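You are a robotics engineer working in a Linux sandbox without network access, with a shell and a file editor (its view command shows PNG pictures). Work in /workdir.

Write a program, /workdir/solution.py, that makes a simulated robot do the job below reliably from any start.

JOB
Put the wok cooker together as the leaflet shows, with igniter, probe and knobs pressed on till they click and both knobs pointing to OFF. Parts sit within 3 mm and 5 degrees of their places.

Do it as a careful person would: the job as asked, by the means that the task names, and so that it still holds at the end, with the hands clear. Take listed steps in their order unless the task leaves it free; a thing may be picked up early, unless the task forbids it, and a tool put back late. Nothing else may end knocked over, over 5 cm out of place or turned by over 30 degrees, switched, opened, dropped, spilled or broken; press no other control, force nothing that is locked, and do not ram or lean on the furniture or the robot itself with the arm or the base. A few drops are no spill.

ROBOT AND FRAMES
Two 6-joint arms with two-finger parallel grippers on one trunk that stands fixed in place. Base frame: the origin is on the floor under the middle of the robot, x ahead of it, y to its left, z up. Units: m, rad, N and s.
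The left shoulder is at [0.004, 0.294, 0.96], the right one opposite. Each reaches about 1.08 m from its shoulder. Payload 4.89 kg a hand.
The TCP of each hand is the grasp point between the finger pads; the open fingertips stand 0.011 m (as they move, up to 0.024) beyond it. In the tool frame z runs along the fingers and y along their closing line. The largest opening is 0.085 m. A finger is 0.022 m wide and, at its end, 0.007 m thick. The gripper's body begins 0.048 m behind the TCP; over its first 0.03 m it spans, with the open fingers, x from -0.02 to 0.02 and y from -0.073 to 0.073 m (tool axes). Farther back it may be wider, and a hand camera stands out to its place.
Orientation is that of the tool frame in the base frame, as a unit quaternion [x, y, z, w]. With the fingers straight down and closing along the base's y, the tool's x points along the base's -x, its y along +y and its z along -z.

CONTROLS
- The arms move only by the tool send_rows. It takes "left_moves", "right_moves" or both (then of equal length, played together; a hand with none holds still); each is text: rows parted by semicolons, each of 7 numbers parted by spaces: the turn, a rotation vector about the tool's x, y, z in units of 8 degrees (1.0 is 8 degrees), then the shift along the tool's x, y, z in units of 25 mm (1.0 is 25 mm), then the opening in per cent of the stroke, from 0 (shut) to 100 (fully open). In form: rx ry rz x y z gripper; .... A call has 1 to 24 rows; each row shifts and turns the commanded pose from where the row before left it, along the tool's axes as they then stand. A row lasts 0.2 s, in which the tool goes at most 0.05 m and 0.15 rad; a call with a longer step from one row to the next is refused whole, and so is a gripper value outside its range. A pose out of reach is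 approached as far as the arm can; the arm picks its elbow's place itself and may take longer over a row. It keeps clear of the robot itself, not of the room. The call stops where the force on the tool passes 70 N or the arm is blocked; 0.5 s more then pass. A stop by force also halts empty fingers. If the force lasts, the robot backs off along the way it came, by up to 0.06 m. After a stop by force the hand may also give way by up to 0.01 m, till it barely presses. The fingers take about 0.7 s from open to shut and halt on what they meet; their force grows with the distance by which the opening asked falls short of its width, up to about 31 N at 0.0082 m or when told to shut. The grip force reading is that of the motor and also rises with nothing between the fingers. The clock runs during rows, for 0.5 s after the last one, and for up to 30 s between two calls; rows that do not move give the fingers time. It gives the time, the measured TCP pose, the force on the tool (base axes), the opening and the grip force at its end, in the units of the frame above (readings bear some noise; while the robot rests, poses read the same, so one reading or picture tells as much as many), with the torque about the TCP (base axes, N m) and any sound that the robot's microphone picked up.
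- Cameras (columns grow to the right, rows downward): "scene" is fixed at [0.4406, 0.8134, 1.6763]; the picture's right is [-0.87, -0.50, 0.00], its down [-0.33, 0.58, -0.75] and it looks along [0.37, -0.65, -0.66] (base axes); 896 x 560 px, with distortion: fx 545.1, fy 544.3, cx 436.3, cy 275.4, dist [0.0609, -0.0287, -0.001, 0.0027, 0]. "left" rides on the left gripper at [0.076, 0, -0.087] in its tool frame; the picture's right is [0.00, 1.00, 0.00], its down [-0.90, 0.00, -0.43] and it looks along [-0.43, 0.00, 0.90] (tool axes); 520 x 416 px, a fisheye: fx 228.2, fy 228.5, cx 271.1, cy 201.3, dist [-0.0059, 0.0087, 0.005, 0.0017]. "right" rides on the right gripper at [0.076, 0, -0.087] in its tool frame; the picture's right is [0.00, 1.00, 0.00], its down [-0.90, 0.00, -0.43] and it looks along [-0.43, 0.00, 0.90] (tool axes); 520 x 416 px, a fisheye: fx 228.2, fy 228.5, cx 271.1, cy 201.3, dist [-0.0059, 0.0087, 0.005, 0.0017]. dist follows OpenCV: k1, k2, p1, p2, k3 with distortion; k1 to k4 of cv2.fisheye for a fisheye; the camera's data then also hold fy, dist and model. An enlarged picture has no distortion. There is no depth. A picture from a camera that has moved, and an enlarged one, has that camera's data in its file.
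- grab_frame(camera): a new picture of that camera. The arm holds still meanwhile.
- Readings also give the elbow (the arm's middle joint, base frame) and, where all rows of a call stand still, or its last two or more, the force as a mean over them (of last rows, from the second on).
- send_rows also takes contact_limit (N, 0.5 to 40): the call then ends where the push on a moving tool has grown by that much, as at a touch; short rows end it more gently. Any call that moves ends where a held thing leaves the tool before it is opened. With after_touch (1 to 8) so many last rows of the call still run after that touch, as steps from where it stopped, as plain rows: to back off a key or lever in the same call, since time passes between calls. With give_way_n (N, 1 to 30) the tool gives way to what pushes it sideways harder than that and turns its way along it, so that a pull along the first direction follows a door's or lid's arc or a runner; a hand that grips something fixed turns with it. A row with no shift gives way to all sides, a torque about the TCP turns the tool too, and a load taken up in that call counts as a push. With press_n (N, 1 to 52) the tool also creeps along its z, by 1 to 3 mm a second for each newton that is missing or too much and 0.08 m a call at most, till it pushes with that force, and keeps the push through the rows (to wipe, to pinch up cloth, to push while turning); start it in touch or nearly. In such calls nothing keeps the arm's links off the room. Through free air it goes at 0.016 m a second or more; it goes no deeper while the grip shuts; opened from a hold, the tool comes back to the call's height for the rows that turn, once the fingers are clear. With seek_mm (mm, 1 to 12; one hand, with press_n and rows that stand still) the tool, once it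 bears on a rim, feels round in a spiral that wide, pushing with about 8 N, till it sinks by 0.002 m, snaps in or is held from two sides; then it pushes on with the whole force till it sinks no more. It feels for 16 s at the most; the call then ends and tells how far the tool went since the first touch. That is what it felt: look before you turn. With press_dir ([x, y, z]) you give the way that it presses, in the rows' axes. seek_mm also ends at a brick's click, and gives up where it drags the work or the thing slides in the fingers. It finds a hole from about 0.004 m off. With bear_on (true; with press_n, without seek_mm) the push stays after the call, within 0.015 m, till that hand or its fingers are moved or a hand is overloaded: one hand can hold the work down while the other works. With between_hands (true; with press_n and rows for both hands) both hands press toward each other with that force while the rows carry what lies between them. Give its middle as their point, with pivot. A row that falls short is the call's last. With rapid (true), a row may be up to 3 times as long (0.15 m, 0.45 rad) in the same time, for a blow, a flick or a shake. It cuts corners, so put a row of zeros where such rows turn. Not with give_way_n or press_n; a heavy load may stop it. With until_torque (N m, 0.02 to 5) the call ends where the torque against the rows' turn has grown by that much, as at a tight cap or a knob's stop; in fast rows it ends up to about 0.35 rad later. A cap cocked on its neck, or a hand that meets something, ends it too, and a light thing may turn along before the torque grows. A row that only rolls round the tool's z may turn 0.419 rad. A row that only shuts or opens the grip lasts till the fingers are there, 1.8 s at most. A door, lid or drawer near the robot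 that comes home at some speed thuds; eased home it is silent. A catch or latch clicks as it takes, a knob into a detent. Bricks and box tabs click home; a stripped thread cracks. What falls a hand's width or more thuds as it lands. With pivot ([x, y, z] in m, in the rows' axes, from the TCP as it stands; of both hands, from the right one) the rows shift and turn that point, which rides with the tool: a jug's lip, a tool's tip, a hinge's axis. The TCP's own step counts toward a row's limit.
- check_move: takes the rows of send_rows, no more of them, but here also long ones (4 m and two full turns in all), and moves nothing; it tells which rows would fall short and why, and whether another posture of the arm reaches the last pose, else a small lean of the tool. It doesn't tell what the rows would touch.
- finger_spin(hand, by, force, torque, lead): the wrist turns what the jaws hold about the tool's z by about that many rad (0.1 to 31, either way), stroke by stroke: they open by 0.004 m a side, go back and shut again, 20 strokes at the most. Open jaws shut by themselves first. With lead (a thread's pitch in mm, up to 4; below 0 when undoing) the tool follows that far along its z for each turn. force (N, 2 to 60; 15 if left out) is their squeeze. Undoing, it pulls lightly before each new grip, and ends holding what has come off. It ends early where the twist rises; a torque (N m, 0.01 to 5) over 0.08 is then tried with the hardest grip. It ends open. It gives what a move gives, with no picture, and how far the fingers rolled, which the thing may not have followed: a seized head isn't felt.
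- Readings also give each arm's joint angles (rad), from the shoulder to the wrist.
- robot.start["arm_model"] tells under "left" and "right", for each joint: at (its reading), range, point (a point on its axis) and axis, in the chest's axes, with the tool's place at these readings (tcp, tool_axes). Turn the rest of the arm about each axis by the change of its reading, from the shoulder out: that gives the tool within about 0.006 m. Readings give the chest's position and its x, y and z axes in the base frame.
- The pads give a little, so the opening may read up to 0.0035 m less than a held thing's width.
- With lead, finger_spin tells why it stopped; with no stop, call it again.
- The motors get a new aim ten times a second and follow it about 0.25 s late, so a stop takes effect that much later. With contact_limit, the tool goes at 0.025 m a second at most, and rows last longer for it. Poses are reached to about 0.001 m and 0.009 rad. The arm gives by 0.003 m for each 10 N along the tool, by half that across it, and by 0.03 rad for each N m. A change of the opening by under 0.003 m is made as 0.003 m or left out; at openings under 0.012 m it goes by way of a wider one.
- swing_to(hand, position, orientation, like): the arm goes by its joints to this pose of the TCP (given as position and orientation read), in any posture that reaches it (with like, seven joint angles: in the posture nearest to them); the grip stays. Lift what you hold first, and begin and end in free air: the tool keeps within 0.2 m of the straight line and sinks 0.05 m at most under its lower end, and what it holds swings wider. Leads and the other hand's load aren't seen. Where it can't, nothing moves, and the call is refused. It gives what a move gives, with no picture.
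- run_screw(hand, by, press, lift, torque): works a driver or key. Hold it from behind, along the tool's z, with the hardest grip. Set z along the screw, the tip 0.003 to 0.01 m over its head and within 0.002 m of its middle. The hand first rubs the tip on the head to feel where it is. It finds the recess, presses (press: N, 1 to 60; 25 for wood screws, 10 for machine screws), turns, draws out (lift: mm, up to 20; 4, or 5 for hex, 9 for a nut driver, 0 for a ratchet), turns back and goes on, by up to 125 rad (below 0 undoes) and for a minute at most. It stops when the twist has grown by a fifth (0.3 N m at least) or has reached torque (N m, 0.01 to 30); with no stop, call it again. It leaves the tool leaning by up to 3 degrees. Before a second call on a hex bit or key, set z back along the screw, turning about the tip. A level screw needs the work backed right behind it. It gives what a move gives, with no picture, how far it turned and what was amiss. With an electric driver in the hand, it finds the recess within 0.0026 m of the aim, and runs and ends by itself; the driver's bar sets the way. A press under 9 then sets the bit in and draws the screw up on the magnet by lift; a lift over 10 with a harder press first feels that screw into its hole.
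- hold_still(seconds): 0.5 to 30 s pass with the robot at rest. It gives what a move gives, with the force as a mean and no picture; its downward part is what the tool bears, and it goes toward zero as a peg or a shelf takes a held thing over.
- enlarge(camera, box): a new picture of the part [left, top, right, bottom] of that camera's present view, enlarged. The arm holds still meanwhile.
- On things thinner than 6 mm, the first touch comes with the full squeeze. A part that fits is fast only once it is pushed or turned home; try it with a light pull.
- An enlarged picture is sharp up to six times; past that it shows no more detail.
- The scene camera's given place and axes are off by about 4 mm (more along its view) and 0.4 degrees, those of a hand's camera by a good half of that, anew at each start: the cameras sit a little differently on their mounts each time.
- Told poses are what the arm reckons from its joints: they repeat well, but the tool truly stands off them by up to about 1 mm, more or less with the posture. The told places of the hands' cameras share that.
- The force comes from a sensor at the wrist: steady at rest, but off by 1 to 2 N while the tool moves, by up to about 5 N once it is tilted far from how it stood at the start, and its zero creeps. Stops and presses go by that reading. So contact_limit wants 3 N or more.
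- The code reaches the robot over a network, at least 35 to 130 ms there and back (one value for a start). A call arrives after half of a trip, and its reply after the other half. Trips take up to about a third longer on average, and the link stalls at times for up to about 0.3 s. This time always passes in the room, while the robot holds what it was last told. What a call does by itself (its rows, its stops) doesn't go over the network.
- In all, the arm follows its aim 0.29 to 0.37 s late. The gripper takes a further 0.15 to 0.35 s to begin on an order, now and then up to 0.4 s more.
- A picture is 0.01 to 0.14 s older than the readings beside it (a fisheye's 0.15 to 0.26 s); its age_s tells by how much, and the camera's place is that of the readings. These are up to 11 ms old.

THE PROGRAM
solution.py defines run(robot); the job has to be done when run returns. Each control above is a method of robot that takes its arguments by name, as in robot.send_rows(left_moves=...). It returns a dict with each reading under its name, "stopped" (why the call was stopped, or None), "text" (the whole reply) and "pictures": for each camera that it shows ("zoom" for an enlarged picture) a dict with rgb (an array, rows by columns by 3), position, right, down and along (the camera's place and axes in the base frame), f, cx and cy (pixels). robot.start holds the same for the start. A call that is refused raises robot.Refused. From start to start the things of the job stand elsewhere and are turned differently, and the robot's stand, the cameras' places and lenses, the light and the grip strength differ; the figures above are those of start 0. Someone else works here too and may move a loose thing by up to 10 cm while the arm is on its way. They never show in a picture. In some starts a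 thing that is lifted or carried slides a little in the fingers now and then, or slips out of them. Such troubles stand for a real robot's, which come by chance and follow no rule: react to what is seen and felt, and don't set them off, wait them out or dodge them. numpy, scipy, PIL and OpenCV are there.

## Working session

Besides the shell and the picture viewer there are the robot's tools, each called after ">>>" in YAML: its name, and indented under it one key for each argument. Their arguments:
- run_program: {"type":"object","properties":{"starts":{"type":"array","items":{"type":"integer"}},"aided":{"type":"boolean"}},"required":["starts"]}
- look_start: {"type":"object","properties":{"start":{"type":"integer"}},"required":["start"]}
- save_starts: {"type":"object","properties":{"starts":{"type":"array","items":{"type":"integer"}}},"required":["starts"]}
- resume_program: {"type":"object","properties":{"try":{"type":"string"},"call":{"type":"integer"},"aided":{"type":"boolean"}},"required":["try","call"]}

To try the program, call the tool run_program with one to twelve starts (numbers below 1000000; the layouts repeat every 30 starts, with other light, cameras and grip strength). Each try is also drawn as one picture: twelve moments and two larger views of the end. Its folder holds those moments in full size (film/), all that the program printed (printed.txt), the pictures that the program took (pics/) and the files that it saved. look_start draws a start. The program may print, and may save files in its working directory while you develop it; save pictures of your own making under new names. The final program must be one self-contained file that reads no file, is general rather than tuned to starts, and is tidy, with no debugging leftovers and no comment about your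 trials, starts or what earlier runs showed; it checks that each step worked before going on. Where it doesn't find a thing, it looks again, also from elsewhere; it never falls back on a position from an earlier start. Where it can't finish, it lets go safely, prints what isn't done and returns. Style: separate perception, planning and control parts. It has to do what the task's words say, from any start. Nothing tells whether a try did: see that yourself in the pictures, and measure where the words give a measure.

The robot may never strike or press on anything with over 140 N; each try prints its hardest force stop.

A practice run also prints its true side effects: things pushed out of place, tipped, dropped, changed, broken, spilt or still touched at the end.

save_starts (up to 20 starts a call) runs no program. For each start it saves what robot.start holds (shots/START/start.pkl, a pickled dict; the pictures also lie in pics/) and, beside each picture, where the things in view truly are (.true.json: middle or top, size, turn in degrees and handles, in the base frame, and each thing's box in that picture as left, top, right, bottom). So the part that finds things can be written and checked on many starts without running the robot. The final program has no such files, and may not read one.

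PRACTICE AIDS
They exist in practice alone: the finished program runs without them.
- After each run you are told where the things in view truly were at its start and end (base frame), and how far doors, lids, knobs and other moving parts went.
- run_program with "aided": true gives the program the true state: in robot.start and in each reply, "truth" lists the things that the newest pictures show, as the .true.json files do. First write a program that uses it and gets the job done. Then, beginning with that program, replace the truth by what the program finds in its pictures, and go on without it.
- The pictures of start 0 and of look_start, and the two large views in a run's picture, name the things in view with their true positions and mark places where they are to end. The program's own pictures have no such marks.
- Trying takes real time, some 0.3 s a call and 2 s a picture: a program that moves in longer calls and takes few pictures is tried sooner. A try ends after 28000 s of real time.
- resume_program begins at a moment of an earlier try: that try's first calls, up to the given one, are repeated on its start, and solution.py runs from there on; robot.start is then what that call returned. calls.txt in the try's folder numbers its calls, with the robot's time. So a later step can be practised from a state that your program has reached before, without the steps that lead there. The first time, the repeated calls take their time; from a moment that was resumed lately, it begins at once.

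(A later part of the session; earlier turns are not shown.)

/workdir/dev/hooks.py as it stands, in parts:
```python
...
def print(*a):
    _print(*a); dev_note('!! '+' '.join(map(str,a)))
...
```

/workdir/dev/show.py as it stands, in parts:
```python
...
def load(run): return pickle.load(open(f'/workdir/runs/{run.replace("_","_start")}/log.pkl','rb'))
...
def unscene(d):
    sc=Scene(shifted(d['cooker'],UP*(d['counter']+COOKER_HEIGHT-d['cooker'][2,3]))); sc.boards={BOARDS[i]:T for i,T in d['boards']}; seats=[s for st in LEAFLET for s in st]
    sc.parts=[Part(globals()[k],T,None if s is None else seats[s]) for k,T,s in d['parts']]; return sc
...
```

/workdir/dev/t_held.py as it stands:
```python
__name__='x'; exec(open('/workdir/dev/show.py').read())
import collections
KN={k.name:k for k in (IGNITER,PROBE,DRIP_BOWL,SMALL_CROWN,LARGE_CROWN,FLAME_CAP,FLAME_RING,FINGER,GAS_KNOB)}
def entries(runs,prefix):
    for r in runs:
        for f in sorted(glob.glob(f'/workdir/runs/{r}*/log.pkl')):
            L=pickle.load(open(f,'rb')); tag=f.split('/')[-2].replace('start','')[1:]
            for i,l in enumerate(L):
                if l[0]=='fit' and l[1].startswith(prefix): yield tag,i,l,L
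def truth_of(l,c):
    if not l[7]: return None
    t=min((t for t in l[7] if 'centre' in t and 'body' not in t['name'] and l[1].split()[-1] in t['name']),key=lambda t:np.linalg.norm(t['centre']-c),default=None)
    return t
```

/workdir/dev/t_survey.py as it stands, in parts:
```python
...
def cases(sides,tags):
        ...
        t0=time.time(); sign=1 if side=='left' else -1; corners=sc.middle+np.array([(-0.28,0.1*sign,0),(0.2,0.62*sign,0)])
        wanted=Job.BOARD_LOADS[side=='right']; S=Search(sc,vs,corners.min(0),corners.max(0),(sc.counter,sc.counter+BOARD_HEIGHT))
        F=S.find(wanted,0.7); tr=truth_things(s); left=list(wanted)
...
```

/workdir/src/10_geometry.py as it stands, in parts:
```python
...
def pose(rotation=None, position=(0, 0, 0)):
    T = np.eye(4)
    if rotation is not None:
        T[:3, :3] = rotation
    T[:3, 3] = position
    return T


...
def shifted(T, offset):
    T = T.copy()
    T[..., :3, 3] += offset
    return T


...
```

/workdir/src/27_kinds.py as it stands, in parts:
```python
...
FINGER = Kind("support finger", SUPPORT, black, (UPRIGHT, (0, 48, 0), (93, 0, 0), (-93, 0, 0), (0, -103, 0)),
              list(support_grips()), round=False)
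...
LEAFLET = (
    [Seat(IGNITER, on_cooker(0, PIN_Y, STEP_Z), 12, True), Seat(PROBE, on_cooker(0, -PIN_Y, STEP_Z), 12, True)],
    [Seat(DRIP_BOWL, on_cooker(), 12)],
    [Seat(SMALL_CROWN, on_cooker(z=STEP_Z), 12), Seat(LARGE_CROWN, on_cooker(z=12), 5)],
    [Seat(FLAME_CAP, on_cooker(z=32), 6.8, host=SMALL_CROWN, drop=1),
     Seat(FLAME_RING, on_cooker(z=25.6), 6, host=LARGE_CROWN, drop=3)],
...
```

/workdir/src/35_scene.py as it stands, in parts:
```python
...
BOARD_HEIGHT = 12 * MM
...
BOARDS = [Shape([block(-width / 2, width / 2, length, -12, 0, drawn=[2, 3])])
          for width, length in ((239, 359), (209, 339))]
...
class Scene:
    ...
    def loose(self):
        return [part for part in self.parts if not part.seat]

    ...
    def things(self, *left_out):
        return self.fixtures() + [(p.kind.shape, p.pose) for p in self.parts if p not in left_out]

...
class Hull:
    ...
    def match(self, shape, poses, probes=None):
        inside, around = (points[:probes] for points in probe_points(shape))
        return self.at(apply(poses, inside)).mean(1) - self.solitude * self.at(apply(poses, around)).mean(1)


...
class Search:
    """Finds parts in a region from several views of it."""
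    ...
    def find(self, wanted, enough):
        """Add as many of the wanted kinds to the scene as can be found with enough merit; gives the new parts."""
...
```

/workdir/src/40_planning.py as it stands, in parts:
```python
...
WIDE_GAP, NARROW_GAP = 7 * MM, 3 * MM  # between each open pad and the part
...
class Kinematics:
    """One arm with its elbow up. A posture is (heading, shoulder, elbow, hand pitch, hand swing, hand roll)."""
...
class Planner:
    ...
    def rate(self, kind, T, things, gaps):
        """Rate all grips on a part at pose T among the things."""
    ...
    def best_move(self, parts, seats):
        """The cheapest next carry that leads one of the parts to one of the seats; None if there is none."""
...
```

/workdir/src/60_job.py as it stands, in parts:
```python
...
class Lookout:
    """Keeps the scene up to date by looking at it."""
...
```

>>> run_program:
  starts: [1,4,6,19]
  aided: true

```text
start 1: the program ran to its end; ended at 488 s after 245 calls; force stops 0; side effects: none; picture: runs/009_start1/film.png
truly, at the start (base frame, m): wok cooker body middle [0.715, 0.135, 0.945], turned -90.0 degrees; drip bowl middle [0.669, 0.544, 0.92], turned -155.0 degrees; large grey crown middle [0.671, 0.342, 0.922], turned 102.0 degrees; small brass crown middle [0.504, 0.289, 0.918], turned -161.0 degrees; black flame ring middle [0.644, -0.092, 0.918], turned -87.0 degrees; black flame cap middle [0.501, -0.028, 0.92], turned -49.0 degrees; wok support finger middle [0.678, -0.205, 0.944], turned 23.0 degrees; wok support finger middle [0.645, -0.293, 0.944], turned -87.0 degrees; wok support finger middle [0.566, -0.306, 0.944], turned -62.0 degrees; wok support finger middle [0.724, -0.312, 0.944], turned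 110.0 degrees; white igniter middle [0.508, 0.544, 0.919], turned 98.0 degrees; copper flame probe middle [0.542, 0.386, 0.919], turned -133.0 degrees; black gas knob middle [0.505, -0.335, 0.92], turned 12.0 degrees; black gas knob middle [0.533, -0.122, 0.924], turned -87.0 degrees; small drying board middle [0.613, -0.192, 0.906], turned -87.0 degrees; large drying board middle [0.63, 0.464, 0.906], turned -88.0 degrees
truly, at the end (base frame, m): wok cooker body middle [0.715, 0.135, 0.945], turned -90.0 degrees; drip bowl middle [0.731, 0.134, 0.97], turned 169.0 degrees; large grey crown middle [0.732, 0.134, 0.984], turned 49.0 degrees; small brass crown middle [0.732, 0.134, 0.99], turned 136.0 degrees; black flame ring middle [0.733, 0.134, 0.994], turned -97.0 degrees; black flame cap middle [0.732, 0.134, 1.002], turned -73.0 degrees; wok support finger middle [0.797, 0.201, 0.994], turned 45.0 degrees; wok support finger middle [0.664, 0.068, 0.994], turned -135.0 degrees; wok support finger middle [0.797, 0.068, 0.994], turned -45.0 degrees; wok support finger middle [0.665, 0.201, 0.994], turned 135.0 degrees; white igniter middle [0.731, 0.163, 0.993], turned 150.0 degrees; copper flame probe middle [0.731, 0.106, 0.993], turned -159.0 degrees; black gas knob middle [0.579, 0.175, 0.974], turned -90.0 degrees; black gas knob middle [0.579, 0.095, 0.974], turned -91.0 degrees; large drying board middle [0.63, 0.464, 0.906], turned -88.0 degrees
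truly, parts that move: left pan cupboard door turns from 0 (shut) to 94 (open) degrees: 0 at the start, 0 to 0 on the way, 0 at the end; right pan cupboard door turns from 0 (shut) to 94 (open) degrees: 0 at the start, 0 to 0 on the way, 0 at the end; top drawer unit drawer slides from 0 (shut) to 475 (open) mm: 0 at the start, 0 to 0 on the way, 0 at the end
The cooker is assembled.
clock 488 real 901 cpu 23

start 4: the program ran to its end; ended at 210 s after 129 calls; force stops 0; side effects: none; picture: runs/009_start4/film.png
truly, at the start (base frame, m): wok cooker body middle [0.765, 0.035, 0.945], turned -90.0 degrees; drip bowl middle [0.608, 0.457, 0.92], turned -80.0 degrees; large grey crown middle [0.793, 0.341, 0.922], turned -172.0 degrees; small brass crown middle [0.756, 0.206, 0.923], turned 168.0 degrees; black flame ring middle [0.733, -0.199, 0.918], turned -84.0 degrees; black flame cap middle [0.654, -0.304, 0.92], turned -1.0 degrees; wok support finger middle [0.733, -0.395, 0.944], turned 42.0 degrees; wok support finger middle [0.762, -0.317, 0.944], turned 178.0 degrees; wok support finger middle [0.619, -0.433, 0.944], turned 129.0 degrees; wok support finger middle [0.557, -0.377, 0.944], turned 90.0 degrees; white igniter middle [0.64, 0.17, 0.907], turned -94.0 degrees; copper flame probe middle [0.613, 0.315, 0.919], turned -100.0 degrees; black gas knob middle [0.551, -0.151, 0.924], turned -98.0 degrees; black gas knob middle [0.578, -0.212, 0.924], turned -90.0 degrees; small drying board middle [0.655, -0.285, 0.906], turned -90.0 degrees
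truly, at the end (base frame, m): wok cooker body middle [0.765, 0.035, 0.945], turned -90.0 degrees; drip bowl middle [0.608, 0.457, 0.92], turned -80.0 degrees; large grey crown middle [0.793, 0.341, 0.922], turned -172.0 degrees; small brass crown middle [0.756, 0.206, 0.923], turned 168.0 degrees; black flame ring middle [0.733, -0.199, 0.918], turned -84.0 degrees; black flame cap middle [0.654, -0.304, 0.92], turned -1.0 degrees; wok support finger middle [0.733, -0.395, 0.944], turned 42.0 degrees; wok support finger middle [0.762, -0.317, 0.944], turned 178.0 degrees; wok support finger middle [0.619, -0.433, 0.944], turned 129.0 degrees; wok support finger middle [0.557, -0.377, 0.944], turned 90.0 degrees; white igniter middle [0.64, 0.17, 0.907], turned -94.0 degrees; copper flame probe middle [0.781, 0.006, 0.993], turned -139.0 degrees; black gas knob middle [0.551, -0.151, 0.924], turned -98.0 degrees; black gas knob middle [0.578, -0.212, 0.924], turned -90.0 degrees; large drying board middle [0.67, 0.362, 0.906], turned -90.0 degrees; small drying board middle [0.655, -0.285, 0.906], turned -90.0 degrees
Trouble: no way was found to bring a part to its place.
Trouble: no way was found to bring a part to its place.
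Trouble: no way was found to bring a part to its place.
Trouble: no way was found to bring a part to its place.
Trouble: no way was found to bring a part to its place.
Trouble: no way was found to bring a part to its place.
Trouble: no way was found to bring a part to its place.
Trouble: no way was found to bring a part to its place.
Trouble: no way was found to bring a part to its place.
Trouble: no way was found to bring a part to its place.
Trouble: no way was found to bring a part to its place.
Trouble: no way was found to bring a part to its place.
Trouble: no way was found to bring a part to its place.
Not done: igniter, drip bowl, brass crown, grey crown, flame cap, flame ring, support finger, support finger, support finger, support finger, knob, knob.
clock 210 real 377 cpu 21

start 6: the program ran to its end; ended at 315 s after 209 calls; force stops 0; side effects: none; picture: runs/009_start6/film.png
truly, at the start (base frame, m): wok cooker body middle [0.815, 0.185, 0.945], turned -90.0 degrees; drip bowl middle [0.756, 0.599, 0.92], turned -88.0 degrees; large grey crown middle [0.804, 0.43, 0.922], turned 108.0 degrees; small brass crown middle [0.657, 0.44, 0.923], turned -54.0 degrees; black flame ring middle [0.708, -0.045, 0.918], turned -93.0 degrees; black flame cap middle [0.588, -0.061, 0.913], turned -62.0 degrees; wok support finger middle [0.86, -0.31, 0.91], turned -110.0 degrees; wok support finger middle [0.73, -0.255, 0.944], turned 79.0 degrees; wok support finger middle [0.678, -0.238, 0.944], turned -90.0 degrees; wok support finger middle [0.632, -0.209, 0.944], turned 80.0 degrees; white igniter middle [0.614, 0.345, 0.907], turned -177.0 degrees; copper flame probe middle [0.606, 0.367, 0.907], turned -35.0 degrees; black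 gas knob middle [0.794, -0.206, 0.924], turned -65.0 degrees; black gas knob middle [0.711, -0.158, 0.924], turned 165.0 degrees; small drying board middle [0.705, -0.135, 0.906], turned -90.0 degrees
truly, at the end (base frame, m): wok cooker body middle [0.815, 0.185, 0.945], turned -90.0 degrees; drip bowl middle [0.756, 0.599, 0.92], turned -88.0 degrees; large grey crown middle [0.804, 0.43, 0.922], turned 108.0 degrees; small brass crown middle [0.657, 0.44, 0.923], turned -54.0 degrees; black flame ring middle [0.708, -0.045, 0.918], turned -93.0 degrees; black flame cap middle [0.588, -0.061, 0.913], turned -62.0 degrees; wok support finger middle [0.86, -0.31, 0.91], turned -110.0 degrees; wok support finger middle [0.73, -0.255, 0.944], turned 79.0 degrees; wok support finger middle [0.678, -0.238, 0.944], turned -90.0 degrees; wok support finger middle [0.632, -0.209, 0.944], turned 80.0 degrees; white igniter middle [0.614, 0.345, 0.907], turned -177.0 degrees; copper flame probe middle [0.606, 0.367, 0.907], turned -35.0 degrees; black gas knob middle [0.794, -0.206, 0.924], turned -65.0 degrees; black gas knob middle [0.711, -0.158, 0.924], turned 165.0 degrees
truly, parts that move: left pan cupboard door turns from 0 (shut) to 94 (open) degrees: 0 at the start, 0 to 0 on the way, 0 at the end
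Trouble: no way was found to bring a part to its place.
Trouble: no way was found to bring a part to its place.
Trouble: the fingers met something at the flame probe.
Trouble: no way was found to bring a part to its place.
Trouble: the fingers met something at the flame probe.
Trouble: no way was found to bring a part to its place.
Trouble: no way was found to bring a part to its place.
Trouble: no way was found to bring a part to its place.
Trouble: no way was found to bring a part to its place.
Trouble: no way was found to bring a part to its place.
Trouble: no way was found to bring a part to its place.
Trouble: the fingers met something at the flame probe.
Trouble: no way was found to bring a part to its place.
Trouble: no way was found to bring a part to its place.
Not done: igniter, flame probe, drip bowl, brass crown, grey crown, flame cap, flame ring, support finger, support finger, support finger, support finger, knob, knob.
clock 315 real 539 cpu 29

start 19: the program ran to its end; ended at 616 s after 295 calls; force stops 0; side effects: none; picture: runs/009_start19/film.png
truly, at the start (base frame, m): wok cooker body middle [0.915, 0.085, 0.945], turned -90.0 degrees; drip bowl middle [0.924, 0.522, 0.92], turned 180.0 degrees; large grey crown middle [0.883, 0.319, 0.922], turned -171.0 degrees; small brass crown middle [0.705, 0.296, 0.923], turned 97.0 degrees; black flame ring middle [0.883, -0.142, 0.918], turned -179.0 degrees; black flame cap middle [0.721, -0.239, 0.92], turned -91.0 degrees; wok support finger middle [0.895, -0.418, 0.944], turned 104.0 degrees; wok support finger middle [0.818, -0.346, 0.944], turned -91.0 degrees; wok support finger middle [0.707, -0.181, 0.944], turned 170.0 degrees; wok support finger middle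 [0.707, -0.315, 0.944], turned -122.0 degrees; white igniter middle [0.784, 0.244, 0.919], turned 138.0 degrees; copper flame probe middle [0.734, 0.498, 0.919], turned 151.0 degrees; black gas knob middle [0.794, -0.245, 0.924], turned -156.0 degrees; black gas knob middle [0.702, -0.401, 0.924], turned -92.0 degrees; small drying board middle [0.792, -0.243, 0.906], turned -91.0 degrees
truly, at the end (base frame, m): wok cooker body middle [0.915, 0.085, 0.945], turned -90.0 degrees; drip bowl middle [0.931, 0.084, 0.97], turned -179.0 degrees; large grey crown middle [0.931, 0.085, 0.984], turned 146.0 degrees; small brass crown middle [0.931, 0.085, 0.99], turned 24.0 degrees; black flame ring middle [0.931, 0.085, 0.994], turned -147.0 degrees; black flame cap middle [0.93, 0.086, 1.002], turned -49.0 degrees; wok support finger middle [0.865, 0.019, 0.994], turned -135.0 degrees; wok support finger middle [0.865, 0.152, 0.994], turned 135.0 degrees; wok support finger middle [0.997, 0.018, 0.994], turned -45.0 degrees; wok support finger middle [0.998, 0.151, 0.994], turned 45.0 degrees; white igniter middle [0.931, 0.113, 0.993], turned 147.0 degrees; copper flame probe middle [0.931, 0.056, 0.994], turned -160.0 degrees; black gas knob middle [0.779, 0.125, 0.974], turned -90.0 degrees; black gas knob middle [0.779, 0.045, 0.974], turned -91.0 degrees
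truly, parts that move: left pan cupboard door turns from 0 (shut) to 94 (open) degrees: 0 at the start, 0 to 0 on the way, 0 at the end; top drawer unit drawer slides from 0 (shut) to 475 (open) mm: 0 at the start, 0 to 0 on the way, 0 at the end
The cooker is assembled.
clock 616 real 1129 cpu 30
```

```bash
cd /workdir; cat > dev/lg.py <<'E'
import sys,re
"""lg.py run_start [from to [regex]] : compact log"""
f=open(f'/workdir/runs/{sys.argv[1].replace("_","_start")}/log.txt').read().splitlines()
a,b=(float(sys.argv[2]),float(sys.argv[3])) if len(sys.argv)>3 else (0,1e9)
pat=sys.argv[4] if len(sys.argv)>4 else ''
out=[]
for l in f:
    m=re.match(r'\[(\d+)\]',l)
    if m and not a<=int(m.group(1))<=b: continue
    l=re.sub(r'\[ +','[',re.sub(r'  +',' ',l)); l=re.sub(r'(\d)\.( |\])',r'\1\2',l); l=re.sub(r'-0( |\])',r'0\1',l).replace(' ]',']').replace("{'heard': ",'{')
    for w in ('support ','flame ','drip ',' crown'): l=l.replace(w,'')
    if not re.search(pat,l): continue
    if re.match(r'\[\d+\] ([lr] n\d|off|grip)',l) and out and not pat: out[-1]+=' ;'+re.sub(r'^\[\d+\]( [lr] n\d+)?| miss \S+','',l).rstrip()
    else: out.append(l[:200])
print('\n'.join(out))
E
python3 dev/lg.py 009_19 | cut -c1-260
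```

```text
[9] #3 cooker: c0.63 s0.62 n1210 | [0.6 0.3 0.3] t0
[28] #9 right: knob 1.75 [0.795 -0.246 0.923] t2 | cap 1.63 [0.72 -0.24 0.919] t0 | finger 1.57 [0.818 -0.347 0.944] t0 | knob 1.55 [0.703 -0.401 0.923] t0 | finger 1.51 [0.707 -0.182 0.943] t0 | fing
[42] #13 inspect: ring 0.95 [0.883 -0.142 0.917] t0
[62] #19 left: igniter 1.68 [0.783 0.245 0.92] t90 | 1.47 [0.705 0.298 0.922] t0 | probe 1.36 [0.734 0.498 0.918] t90 | 1.20 [0.883 0.32 0.922] t0 | bowl 1.10 [0.923 0.523 0.919] t0
[74] #23 inspect: igniter 1.57 [0.783 0.244 0.92] t90
[83] #27 inspect: probe 1.30 [0.734 0.497 0.919] t90
[83] == probe left cost 1.9 tilt 46/45 gap 3 grip 15
[87] #29 pick probe: c0.40 s0.39 n142 mv[-0.2 0.6 -0.1] tn[-0.1 -0.1 -0.1] | [-0.1 0 -0.4] t90 ; 4 F[2 0 1] w19.6 touch ; grip 14.0 reads 14.1
[100] #35 held probe: c0.81 s0.70 n91 mv[0.2 -0.1 0.1] tn[-0.3 -0.2 0.1] | [-0.4 -0.5 0.1] t1
[100] #36 assembly: c0.60 s0.58 n921 mv[0.7 0.1 -0.1] tn[0 0 0.2] | [-0.2 0.1 0.4] t0 ; 9 F[-1 0 0] w14.1 touch ; off [-0.4 -0.1 5] ; off [-0.4 -0.1 5] ; 26 F[-6 -1 14] w14.1 ; off [-0.1 0.2 4.2] ; 36 F[-10 -2 26] w14.1 {'snap'} ; F[-2 -1 -3] w20.7
[114] == igniter >> left cost 3.5 tilt 30/30 gap 7 grip 3
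[119] #44 pick igniter: c0.90 s0.73 n119 mv[1 0.7 -0.7] tn[0.1 0.1 0] | [-0.3 0.1 0] t90 ; grip 14.0 reads 13.1
[132] #50 held igniter: c0.64 s0.61 n60 mv[0.1 0.2 0.2] tn[-0.2 0 0.3] | [-1.5 -0.5 0.1] t90 ; 4 F[1 -1 1] w13.1 touch
[148] #58 inspect: igniter 1.37 [0.751 0.522 0.919] t90
[148] == igniter left cost 0.9 tilt 45/45 gap 7 grip 15
[152] #60 pick igniter: c0.63 s0.49 n142 mv[0.2 -0.1 0] tn[0.1 -0.1 0] | [-1.1 0.4 -0.3] t90 ; grip 14.0 reads 13.7
[165] #66 held igniter: c0.68 s0.54 n81 mv[-0.1 -0.1 -0.1] tn[-0.1 -0.1 0] | [-0.2 0.2 -0.1] t1
[165] #67 assembly: c0.54 s0.60 n810 mv[0.2 0.3 -0.1] tn[0 0 -0.2] | [0.4 0 0.4] t0 ; 9 F[-2 -1 -1] w13.7 touch ; off [-0.9 0 2.1] ; off [-0.9 0 2.1] ; 26 F[-6 2 14] w13.7 {'snap'} ; F[-2 -1 -2] w20.7
[185] #75 cooker check: c0.46 s0.57 n1806 mv[0.6 1 0] tn[0.1 0 0] | [0 -0.7 0.3] t0
[185] #76 check probe: c0.70 s0.64 n286 mv[-0.1 0.5 1.6] tn[-0.1 0.6 -0.1] | [-0.7 -1.7 -0.2] t1
[185] #77 check igniter: c0.76 s0.60 n284 mv[-0.4 0.4 1.1] tn[0 -0.3 0] | [-0.4 -1.5 -0.7] t0
[185] == bowl left cost 0.2 tilt 12/12 gap 7 grip 4
[192] #80 pick bowl: c0.63 s0.58 n492 mv[1 -1.6 -0.1] tn[0.1 0 0] | [-0.2 0.3 0.6] t0 ; grip 3.9 reads 3.6
[204] #86 held bowl: c0.45 s0.47 n351 mv[0.5 0.3 -1.5] tn[0.9 0.2 0.4] | [-0.8 0.1 0.6] t1
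[204] #87 assembly: c0.57 s0.62 n919 mv[0.3 -0.5 0.1] tn[0 0 0] | [0.3 0.7 0.2] t0 ; 9 F[-2 1 6] w3.6 ; off [-0.5 0.3 -0.3] ; off [-0.5 0.3 -0.3] ; F[0 0 -1] w10.8
[220] #94 cooker check: c0.54 s0.59 n2514 mv[0.9 0.3 0.2] tn[-0.1 0 0] | [-0.4 0 0.1] t0
[220] #95 check bowl: c0.56 s0.56 n1014 mv[0.4 -0.5 -0.3] tn[0 -0.1 0] | [-1.6 -0.5 0.6] t0
[220] == grey left cost 0.3 tilt 24/24 gap 7 grip 7
[224] #97 pick grey: c0.61 s0.68 n332 mv[0.6 -1.1 -0.4] tn[0 0 0] | [-0.2 -0.3 0.6] t0 ; grip 20.8 reads 20.3
[235] #103 held grey: c0.67 s0.64 n223 mv[0.6 -0.3 0.4] tn[-0.1 -0.2 -0.5] | [0.1 -0.7 0.9] t0
[235] #104 assembly: c0.53 s0.53 n856 mv[-0.1 0.1 -0.4] tn[-0.1 -0.1 0.1] | [0.7 0.1 0.7] t0 ; 9 F[-1 0 -1] w20.3 touch ; off [0.7 0.5 0.5] ; off [0.7 0.5 0.5]
[243] == brass left cost 0.4 tilt 24/24 gap 7 grip 8
[247] #110 pick brass: c0.73 s0.66 n240 mv[1.1 -1 0] tn[0.1 -0.4 0] | [-1.5 -0.4 0.9] t0 ; grip 38.0 reads 38.0
[258] #116 held brass: c0.84 s0.74 n183 mv[0 -0.1 0.1] tn[0 0.1 0] | [-0.1 0.1 0.5] t1
[258] #117 assembly: c0.55 s0.58 n683 mv[0 0.7 -0.1] tn[-0.2 -0.2 0] | [0.5 -0.4 0.4] t0 ; 9 F[-1 -1 0] w38.0 touch ; off [0.3 -0.9 -0.1] ; off [0.3 -0.9 -0.1]
[273] #124 cooker check: c0.47 s0.49 n2053 mv[0.8 0 0.1] tn[0 -0.1 0.1] | [-0.2 0.3 0.2] t0
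[273] #125 check brass: c0.73 s0.78 n457 mv[-0.4 2 -0.3] tn[0 -0.6 0] | [-0.6 -0.5 0.7] t0
[273] #126 check grey: c0.70 s0.74 n678 mv[-0.3 1.6 -0.2] tn[0.1 -0.1 0] | [-0.6 -1.4 0.5] t0
[273] == ring left cost 0.4 tilt 24/24 gap 7 grip 7
[278] #128 pick ring: c0.63 s0.55 n329 mv[0 0.7 0.5] tn[0 -0.1 0] | [0.5 -0.3 0.3] t0 ; grip 22.7 reads 21.7
[289] #134 held ring: c0.80 s0.69 n213 mv[-1.1 0.7 0.1] tn[0.1 0 0.9] | [-0.6 -0.4 0.6] t0
[289] #135 assembly: c0.50 s0.51 n683 mv[0.1 0 0.1] tn[-0.2 -0.1 0] | [0.4 0.2 0.2] t0 ; 9 F[-1 0 -3] w21.7 touch ; off [0.5 0.6 2.3] ; off [0.5 0.6 2.3]
[297] == cap left cost 1.2 tilt 24/24 gap 7 grip 29
[300] #141 pick cap: c0.86 s0.86 n33 mv[0 0.3 -0.1] tn[-0.1 0 0] | [0.6 0.5 0.9] t0 ; grip 39.0 reads 38.8
[312] #147 held cap: c0.72 s0.56 n133 mv[0.3 -0.3 1] tn[-1 -1.1 -0.1] | [-0.3 0.1 0.3] t1
[312] #148 assembly: c0.57 s0.54 n854 mv[-1 0.8 0.4] tn[0.1 -0.1 0] | [1.5 -0.6 -0.1] t0 ; 9 F[-1 -1 0] w38.8 touch ; off [0.5 0.1 -0.1] ; off [0.5 0.1 -0.1]
[326] #155 cooker check: c0.42 s0.50 n2288 mv[0.3 0.5 0.7] tn[0 -0.1 0.1] | [0.3 -0.3 -0.4] t0
[326] #156 check cap: c0.71 s0.71 n316 mv[-0.7 1.8 0.1] tn[-0.1 -0.2 0] | [-0.7 -1.1 -0.4] t0
[326] #157 check ring: c0.54 s0.52 n771 mv[0 1 -1.2] tn[-1 0.4 0] | [-0.4 -1.3 1.4] t0
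[326] == finger >> left cost 3.6 tilt 12/12 gap 7 grip 10
[335] #159 pick finger: c0.80 s0.75 n194 mv[0.6 0.9 0.7] tn[0 -0.1 0] | [-0.5 0 0] t0 ; grip 12.0 reads 12.0
[348] #165 held finger: c0.92 s0.89 n133 mv[0.1 0 0.1] tn[-0.1 -0.2 0.1] | [-1.2 -0.6 0.4] t0 ; 4 F[0 1 -2] w12.0 touch
[355] == finger left cost 1.5 tilt 50/50 gap 7 grip 20
[358] #171 pick finger: c0.74 s0.71 n132 mv[-0.6 -0.4 0.9] tn[-0.2 0.1 0.1] | [-0.8 0.3 -0.3] t0 ; grip 12.0 reads 12.0
[372] #177 held finger: c0.95 s0.81 n20 mv[0.1 0.2 -0.2] tn[-0.1 -0.1 -0.2] | [-1.6 -1.2 -1.2] t0
[372] #178 assembly: c0.00 s0.00 n0 mv[0 0 0] tn[0 0 0] | [0.6 0.3 0.3] t0 ; 9 F[-2 0 -2] w12.0 touch ; off [-0.9 0.2 0.9] ; off [-0.9 0.2 0.9]
[380] == finger >> right cost 6.0 tilt 0/0 gap 7 grip 12
[390] #185 pick finger: c0.73 s0.69 n193 mv[-0.1 0.8 0.6] tn[0.1 0 -0.1] | [0.1 -0.2 -0.3] t0 ; grip 12.0 reads 12.0
[402] #191 held finger: c0.92 s0.90 n127 mv[0.2 -0.3 -0.3] tn[0.2 -0.2 0.1] | [-0.4 0.1 0] t1 ; 4 F[1 0 -2] w12.0 touch
[409] == finger left cost 3.8 tilt 63/62 gap 7 grip 32
[419] #198 pick finger: c0.67 s0.63 n144 mv[2.2 0.7 0.6] tn[-0.2 -0.1 0] | [-1.6 0.2 0] t0 ; grip 12.0 reads 12.0
[438] #206 held finger: c0.83 s0.75 n65 mv[-0.3 -0.4 -0.1] tn[-0.2 -0.1 -0.3] | [-0.9 -1.6 0] t0
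[438] #207 assembly: c0.00 s0.00 n0 mv[0 0 0] tn[0 0 0] | [0.6 0.3 0.3] t0 ; 9 F[0 -1 -1] w12.0 touch ; off [-0.4 0 0.2] ; off [-0.4 0 0.2]
[447] == finger right cost 0.2 tilt 13/12 gap 7 grip 10 ; F[1 0 0] w18.4
[456] #214 pick finger: c0.61 s0.58 n194 mv[0.6 -0.1 0] tn[-0.3 -0.1 -0.2] | [-0.1 0.1 0.3] t0 ; grip 12.0 reads 12.0
[470] #220 held finger: c0.75 s0.74 n133 mv[-0.1 0 0] tn[-0.1 0.2 0] | [-0.1 -0.4 0.4] t0
[470] #221 assembly: c0.36 s0.66 n309 mv[-0.4 -0.1 -0.2] tn[0 0 0] | [0.9 0.4 0.5] t0 ; 9 F[0 0 -1] w12.0 touch ; off [0.1 0.6 0.4] ; off [0.1 0.6 0.4]
[478] == finger >> right cost 2.2 tilt 0/0 gap 7 grip 12
[482] #227 pick finger: c0.61 s0.58 n193 mv[-0.1 0.3 -0.2] tn[0.1 0.1 0.1] | [0.2 0.3 0.4] t0 ; grip 12.0 reads 12.0
[494] #233 held finger: c0.91 s0.87 n127 mv[0 0 0.1] tn[-0.1 -0.1 0.1] | [-0.3 0 -0.1] t0 ; 4 F[0 0 -2] w12.0 touch
[501] == finger left cost 0.1 tilt 12/13 gap 7 grip 10
[510] #240 pick finger: c0.77 s0.72 n194 mv[0.2 0.1 0.7] tn[-0.1 -0.1 0] | [-0.7 0.1 -0.1] t0 ; grip 12.0 reads 12.0
[521] #246 held finger: c0.70 s0.71 n132 mv[-0.3 0.1 0.5] tn[-0.4 -0.1 0] | [0.1 -0.4 -0.9] t0
[521] #247 assembly: c0.62 s0.70 n290 mv[-0.5 0.7 -0.2] tn[0.1 0 0] | [1.1 -0.5 0.5] t0 ; 9 F[0 0 -2] w12.0 touch ; off [0.4 0.3 1] ; off [0.4 0.3 1]
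[536] #254 cooker check: c0.52 s0.53 n3472 mv[0.8 1.5 -0.7] tn[-0.2 -0.1 0.1] | [-0.2 -1.2 0.9] t0
[536] #255 check finger: c0.73 s0.72 n451 mv[-0.1 0.4 2.2] tn[0.1 0.2 -0.5] | [-0.1 -1.2 -0.7] t0
[536] #256 check finger: c0.64 s0.62 n417 mv[-1.4 -0.6 1.9] tn[-0.8 0.5 -0.2] | [-0.2 -1.5 -1.2] t0
[536] #257 check finger: c0.63 s0.65 n417 mv[0 -1.1 1.1] tn[0.2 0.3 -0.3] | [-0.2 -1 0.1] t0
[536] #258 check finger: c0.59 s0.63 n452 mv[-0.4 0.3 1] tn[0.9 0.4 0.7] | [-0.2 -1.1 0.1] t0
[536] == knob right cost 0.4 tilt 12/12 gap 7 grip 4
[545] #261 pick knob: c0.41 s0.41 n306 mv[0.4 1.2 -0.3] tn[-0.2 0 -0.2] | [-1 -0.8 0.8] t0 ; grip 13.7 reads 14.1
[557] #267 held knob: c0.83 s0.76 n195 mv[0.6 0 -0.4] tn[0.1 1.4 0.4] | [-0.9 0.2 1.6] t0
[557] #268 assembly: c0.68 s0.72 n73 mv[-0.1 0 0] tn[0 0 0] | [0.7 0.3 0.3] t0 ; 9 F[2 1 8] w14.1 ; off [0.7 -0.5 0.3] ; off [0.7 -0.5 0.3] ; 26 F[-2 -1 30] w14.1 {'snap'} ; F[0 1 -1] w21.7
[570] == knob right cost 0.6 tilt 10/12 gap 7 grip 4
[573] #275 pick knob: c0.50 s0.49 n304 mv[0.8 0.6 0.1] tn[-1.7 -0.2 -1.6] | [-1.3 0.6 1.1] t0 ; grip 13.7 reads 14.1
[585] #281 held knob: c0.85 s0.78 n192 mv[1 0 -0.4] tn[0.4 1 0.3] | [-1.8 0.5 1.8] t1
[585] #282 assembly: c0.45 s0.68 n130 mv[-0.1 0.2 0.1] tn[0 -0.1 0] | [0.6 0 0.2] t0 ; 9 F[1 0 7] w14.1 ; off [0.7 -0.3 0.2] ; off [0.7 -0.3 0.2] ; 26 F[-1 -1 28] w14.1 {'snap'} ; F[0 0 -1] w21.7
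[605] #290 cooker check: c0.39 s0.66 n348 mv[0.4 -0.1 -0.2] tn[0 0.1 0.2] | [0.2 0.3 0.5] t0
[605] #291 check knob: c0.61 s0.57 n662 mv[0.2 0.2 -0.9] tn[-0.7 -0.4 -0.7] | [-1 0.5 1.4] t0
[605] #292 check knob: c0.63 s0.60 n663 mv[0.1 -0.1 -0.9] tn[0.8 -0.1 -0.5] | [-1.1 0.9 1.3] t0
[611] #295 cooker check: c0.50 s0.51 n3379 mv[0.9 -0.5 -1] tn[-0.3 -0.2 -0.1] | [-0.4 0.8 1.3] t0
[611] #296 check finger: c0.74 s0.69 n490 mv[-0.2 0.5 0.9] tn[0.3 0.3 0.1] | [-0.4 0.5 1.1] t0
[611] #297 check finger: c0.78 s0.64 n462 mv[-0.6 -0.5 0.7] tn[0.2 0.2 0.4] | [-0.8 0.5 0.1] t0
[611] #298 check finger: c0.73 s0.74 n413 mv[0.2 -0.6 1] tn[0.1 0.1 0] | [-0.7 0.7 0.5] t0
[611] #299 check finger: c0.60 s0.63 n435 mv[-0.3 -0.2 1.3] tn[0.1 0.4 0.1] | [-0.2 1.1 0] t0
[616] !! The cooker is assembled.
```

```bash
cd /workdir; python3 dev/lg.py 009_4 0 130 | cut -c1-200 | tail -8; python3 dev/lg.py 009_6 0 130 | cut -c1-220 | head -24
```

```text
[102] #41 inspect: igniter 1.46 [0.64 0.17 0.908] t90
[102] !! Trouble: no way was found to bring a part to its place.
[111] #45 inspect: igniter 1.45 [0.64 0.17 0.908] t90
[111] !! Trouble: no way was found to bring a part to its place.
[119] #49 inspect: igniter 1.52 [0.64 0.17 0.908] t90
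[119] !! Trouble: no way was found to bring a part to its place.
[128] #53 inspect: igniter 1.55 [0.64 0.17 0.908] t90
[128] !! Trouble: no way was found to bring a part to its place.
[8] #3 cooker: c0.57 s0.61 n1225 | [1.1 0.5 1.7] t0
[26] #9 right: knob 1.50 [0.793 -0.206 0.923] t0 | knob 1.48 [0.711 -0.158 0.923] t3 | finger 1.44 [0.729 -0.254 0.943] t0 | finger 1.41 [0.632 -0.209 0.943] t0 | finger 1.38 [0.86 -0.311 0.908] t89 |
[47] #15 left: probe 1.59 [0.605 0.367 0.906] t90 | igniter 1.40 [0.613 0.345 0.906] t90 | 1.16 [0.803 0.43 0.92] t0 | bowl 1.11 [0.756 0.599 0.919] t0 | 0.95 [0.656 0.44 0.921] t0
[59] #19 inspect: 1.30 [0.657 0.439 0.922] t0
[67] #23 inspect: probe 1.48 [0.606 0.368 0.907] t90
[74] #27 inspect: igniter 1.44 [0.614 0.345 0.907] t90
[82] #31 inspect: probe 1.52 [0.606 0.368 0.907] t90
[90] #35 inspect: igniter 1.43 [0.614 0.345 0.906] t90
[90] !! Trouble: no way was found to bring a part to its place.
[98] #39 inspect: probe 1.59 [0.606 0.368 0.907] t90
[106] #43 inspect: igniter 1.40 [0.614 0.345 0.907] t90
[106] !! Trouble: no way was found to bring a part to its place.
[106] == probe left cost 3.7 tilt 57/35 gap 3 grip 17
[112] #45 pick probe: c0.74 s0.55 n144 mv[1.4 0.6 -0.4] tn[-0.5 0.3 0.4] | [-1.1 -1.5 0.3] t88 ; 4 F[0 0 2] w20.0 touch
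[127] #52 inspect: probe 1.45 [0.606 0.368 0.907] t90
[127] !! Trouble: the fingers met something at the probe.
```

```bash
cd /workdir; python3 dev/show.py 009_4 15:0 41:01 009_6 15:0 39:01 s420 c3
```

```text
(no output)
```

View /tmp/m.png

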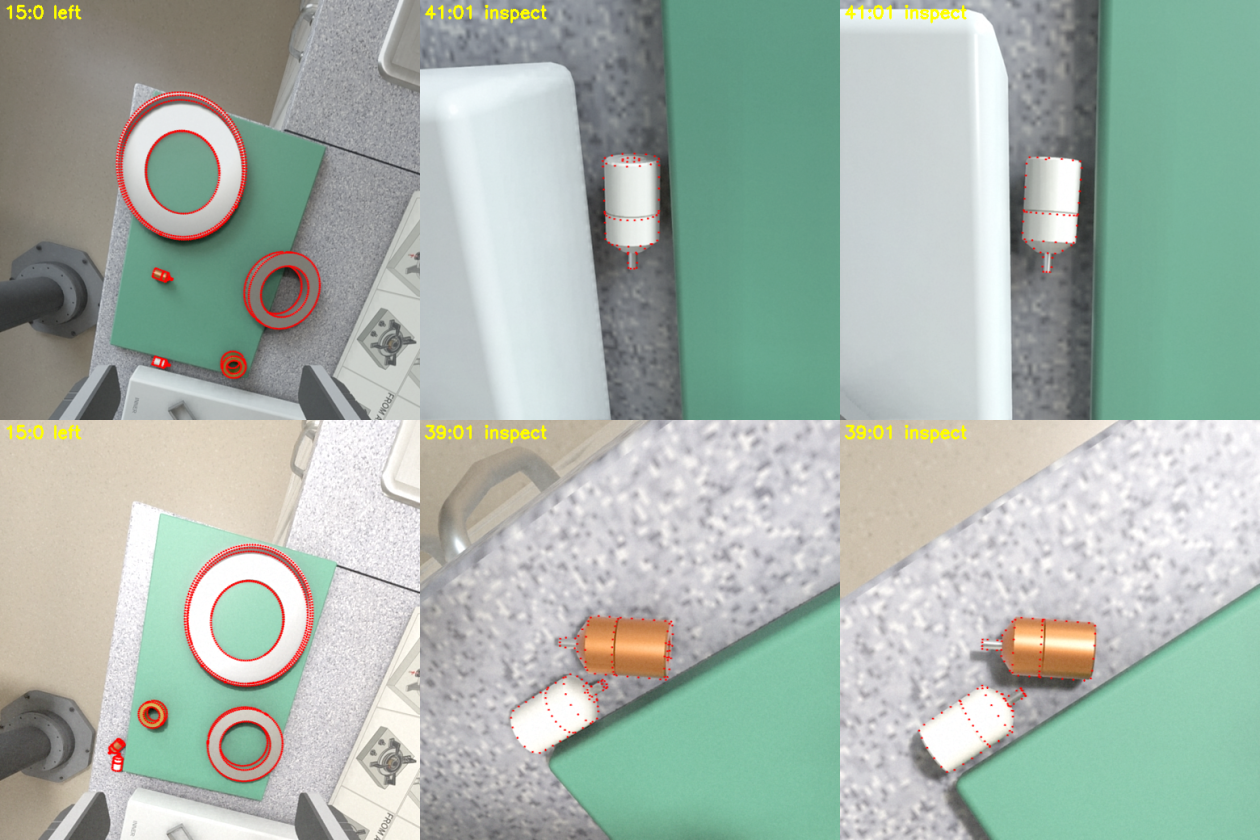

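```bash
cd /workdir; cat > dev/mk_scenes.py <<'E'
"""detected scenes of all logged surveys -> dev/scenes/LAYOUT.pkl"""
import os; os.makedirs('/workdir/dev/scenes',exist_ok=True)
exec(open('/workdir/dev/t_survey.py').read())
def pack(sc): return dict(cooker=sc.cooker,counter=sc.counter,boards=[(BOARDS.index(b),T) for b,T in sc.boards.items()],parts=[([k for k,v in globals().items() if v is p.kind][0],p.pose,None) for p in sc.parts])
if sys.argv[1]=='007':
    got={}
    for tag,side,vs,sc,s in cases(['left','right'],['007_'+a for a in sys.argv[2:]]):
        sc=got.setdefault(s,sc); sign=1 if side=='left' else -1; c=sc.middle+np.array([(-0.28,0.1*sign,0),(0.2,0.62*sign,0)])
        Search(sc,vs,c.min(0),c.max(0),(sc.counter,sc.counter+BOARD_HEIGHT)).find(Lookout.BOARD_LOADS[side=='right'],0.7)
        pickle.dump(pack(sc),open(f'/workdir/dev/scenes/{s}.pkl','wb'))
else:
    for f in sorted(glob.glob(f'/workdir/runs/{sys.argv[1]}*/log.pkl')):
        L=pickle.load(open(f,'rb')); k=[i for i,l in enumerate(L) if l[0]=='fit' and l[1].startswith('pick')]
        d=[l[3] for l in L[:k[0] if k else None] if l[0]=='found'][-1]
        if len(d['parts'])==13: pickle.dump(d,open(f"/workdir/dev/scenes/{int(f.split('/')[-2][9:])%30}.pkl",'wb'))
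E
sed -i 's/Job.BOARD_LOADS/Lookout.BOARD_LOADS/' dev/t_survey.py; rm -f /tmp/ck*.pkl
(python3 dev/mk_scenes.py 007 5 7 10 11 13 &  python3 dev/mk_scenes.py 007 14 17 20 25 27; wait); python3 dev/mk_scenes.py 009
cat > dev/t_plan2.py <<'E'
exec(open('/workdir/dev/t_held.py').read())
def scene_of(s):
    sc=unscene(pickle.load(open(f'/workdir/dev/scenes/{s}.pkl','rb'))); return sc,Planner(sc,{k:Kinematics(k,[0,0,.96]) for k in('left','right')})
if 'plan2' in sys.argv[0]:
  for s in [int(a) for a in sys.argv[1:]] or sorted(int(f.split('/')[-1][:-4]) for f in glob.glob('/workdir/dev/scenes/*.pkl')):
    sc,pl=scene_of(s); out=[]; t0=time.time()
    for step in LEAFLET:
        for _ in range(14):
            seats=sorted([x for x in step if not any(p.seat is x for p in sc.parts)],key=lambda x:-(sc.cooker@x.place)[0,3])
            if not seats: break
            parts=[p for p in sc.loose() if any(p.kind is x.kind for x in seats)]
            m=seats[0].kind is FINGER and pl.best_move(parts,seats[:1]) or pl.best_move(parts,seats)
            if m is None:
                n=pl.best_nudge(parts) if hasattr(pl,'best_nudge') else None
                if n: out.append(f'NUDGE({n.part.kind.name[-5:]} {(n.shift*1000).round()} c{n.cost:.1f})'); n.part.pose=shifted(n.part.pose,n.shift); continue
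                out.append('!!NONE '+','.join(f'{p.kind.name[-6:]} t{np.degrees(np.arccos(p.pose[2,2])):.0f} pick{pl.rate(p.kind,p.pose,sc.things(p),[WIDE_GAP,NARROW_GAP]).cost.min():.1f}' for p in parts))
                for p in parts: x=[x for x in seats if x.kind is p.kind][0]; seats.remove(x); p.seat=x; p.pose=sc.cooker@x.place
                break
            if m.cost>2.5 or not m.seat: out.append(f"{m.part.kind.name.split()[-1][:4]}{'' if m.seat else '>'} {m.cost:.1f}")
            m.part.pose,m.part.seat=m.target,m.seat
    print(s,' | '.join(out),f'{time.time()-t0:.0f}s',flush=True)
E
python3 dev/t_plan2.py
```

```text
1  2s
4 !!NONE gniter t90 pickinf 1s
5  1s
6 prob 3.7 | !!NONE gniter t90 pickinf | fing> 2.5 | !!NONE finger t89 pick0.0 4s
7 fing> 2.3 2s
10 prob 2.7 | !!NONE finger t94 pick0.7 4s
11 prob> 3.2 | !!NONE finger t94 pick0.2 4s
13 igni> 3.2 | prob> 3.3 | !!NONE finger t96 pick0.1,finger t92 pick0.0 7s
14 prob> 5.1 | !!NONE finger t94 pick0.1 4s
17 fing> 2.3 | !!NONE finger t9 pickinf 2s
19 igni> 3.5 | fing> 3.6 | fing> 6.0 | fing 3.8 | fing> 2.2 8s
20 fing> 6.0 | fing 3.8 | fing> 4.0 | fing> 2.3 9s
25 fing> 2.8 4s
27 !!NONE finger t88 pick0.0 3s
```

```bash
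cd /workdir && ls && wc -l src/*.py && ls dev dev/scenes
```

```text
dev
pics
runs
shots
solution.py
src
start0
    20 src/00_head.py
   333 src/10_geometry.py
   106 src/20_models.py
    46 src/25_colours.py
   124 src/27_kinds.py
   234 src/30_edges.py
   369 src/35_scene.py
    84 src/37_tracking.py
   325 src/40_planning.py
   157 src/50_control.py
   363 src/60_job.py
  2161 total
dev:
base0.py
build.py
d2.sh
dims.py
env.py
fit_body.py
fit_body2.py
he_world.pkl
hooks.py
joint.py
lg.py
mk_scenes.py
mock.py
mont.py
scenes
show.py
stats.py
survey_script.py
t_ck.py
t_detect.py
t_diag.py
t_dir.py
t_held.py
t_ign.py
t_plan.py
t_plan2.py
t_slide.py
t_sock.py
t_sock2.py
t_survey.py
truth.py

dev/scenes:
1.pkl
10.pkl
11.pkl
13.pkl
14.pkl
17.pkl
19.pkl
20.pkl
25.pkl
27.pkl
4.pkl
5.pkl
6.pkl
7.pkl
```

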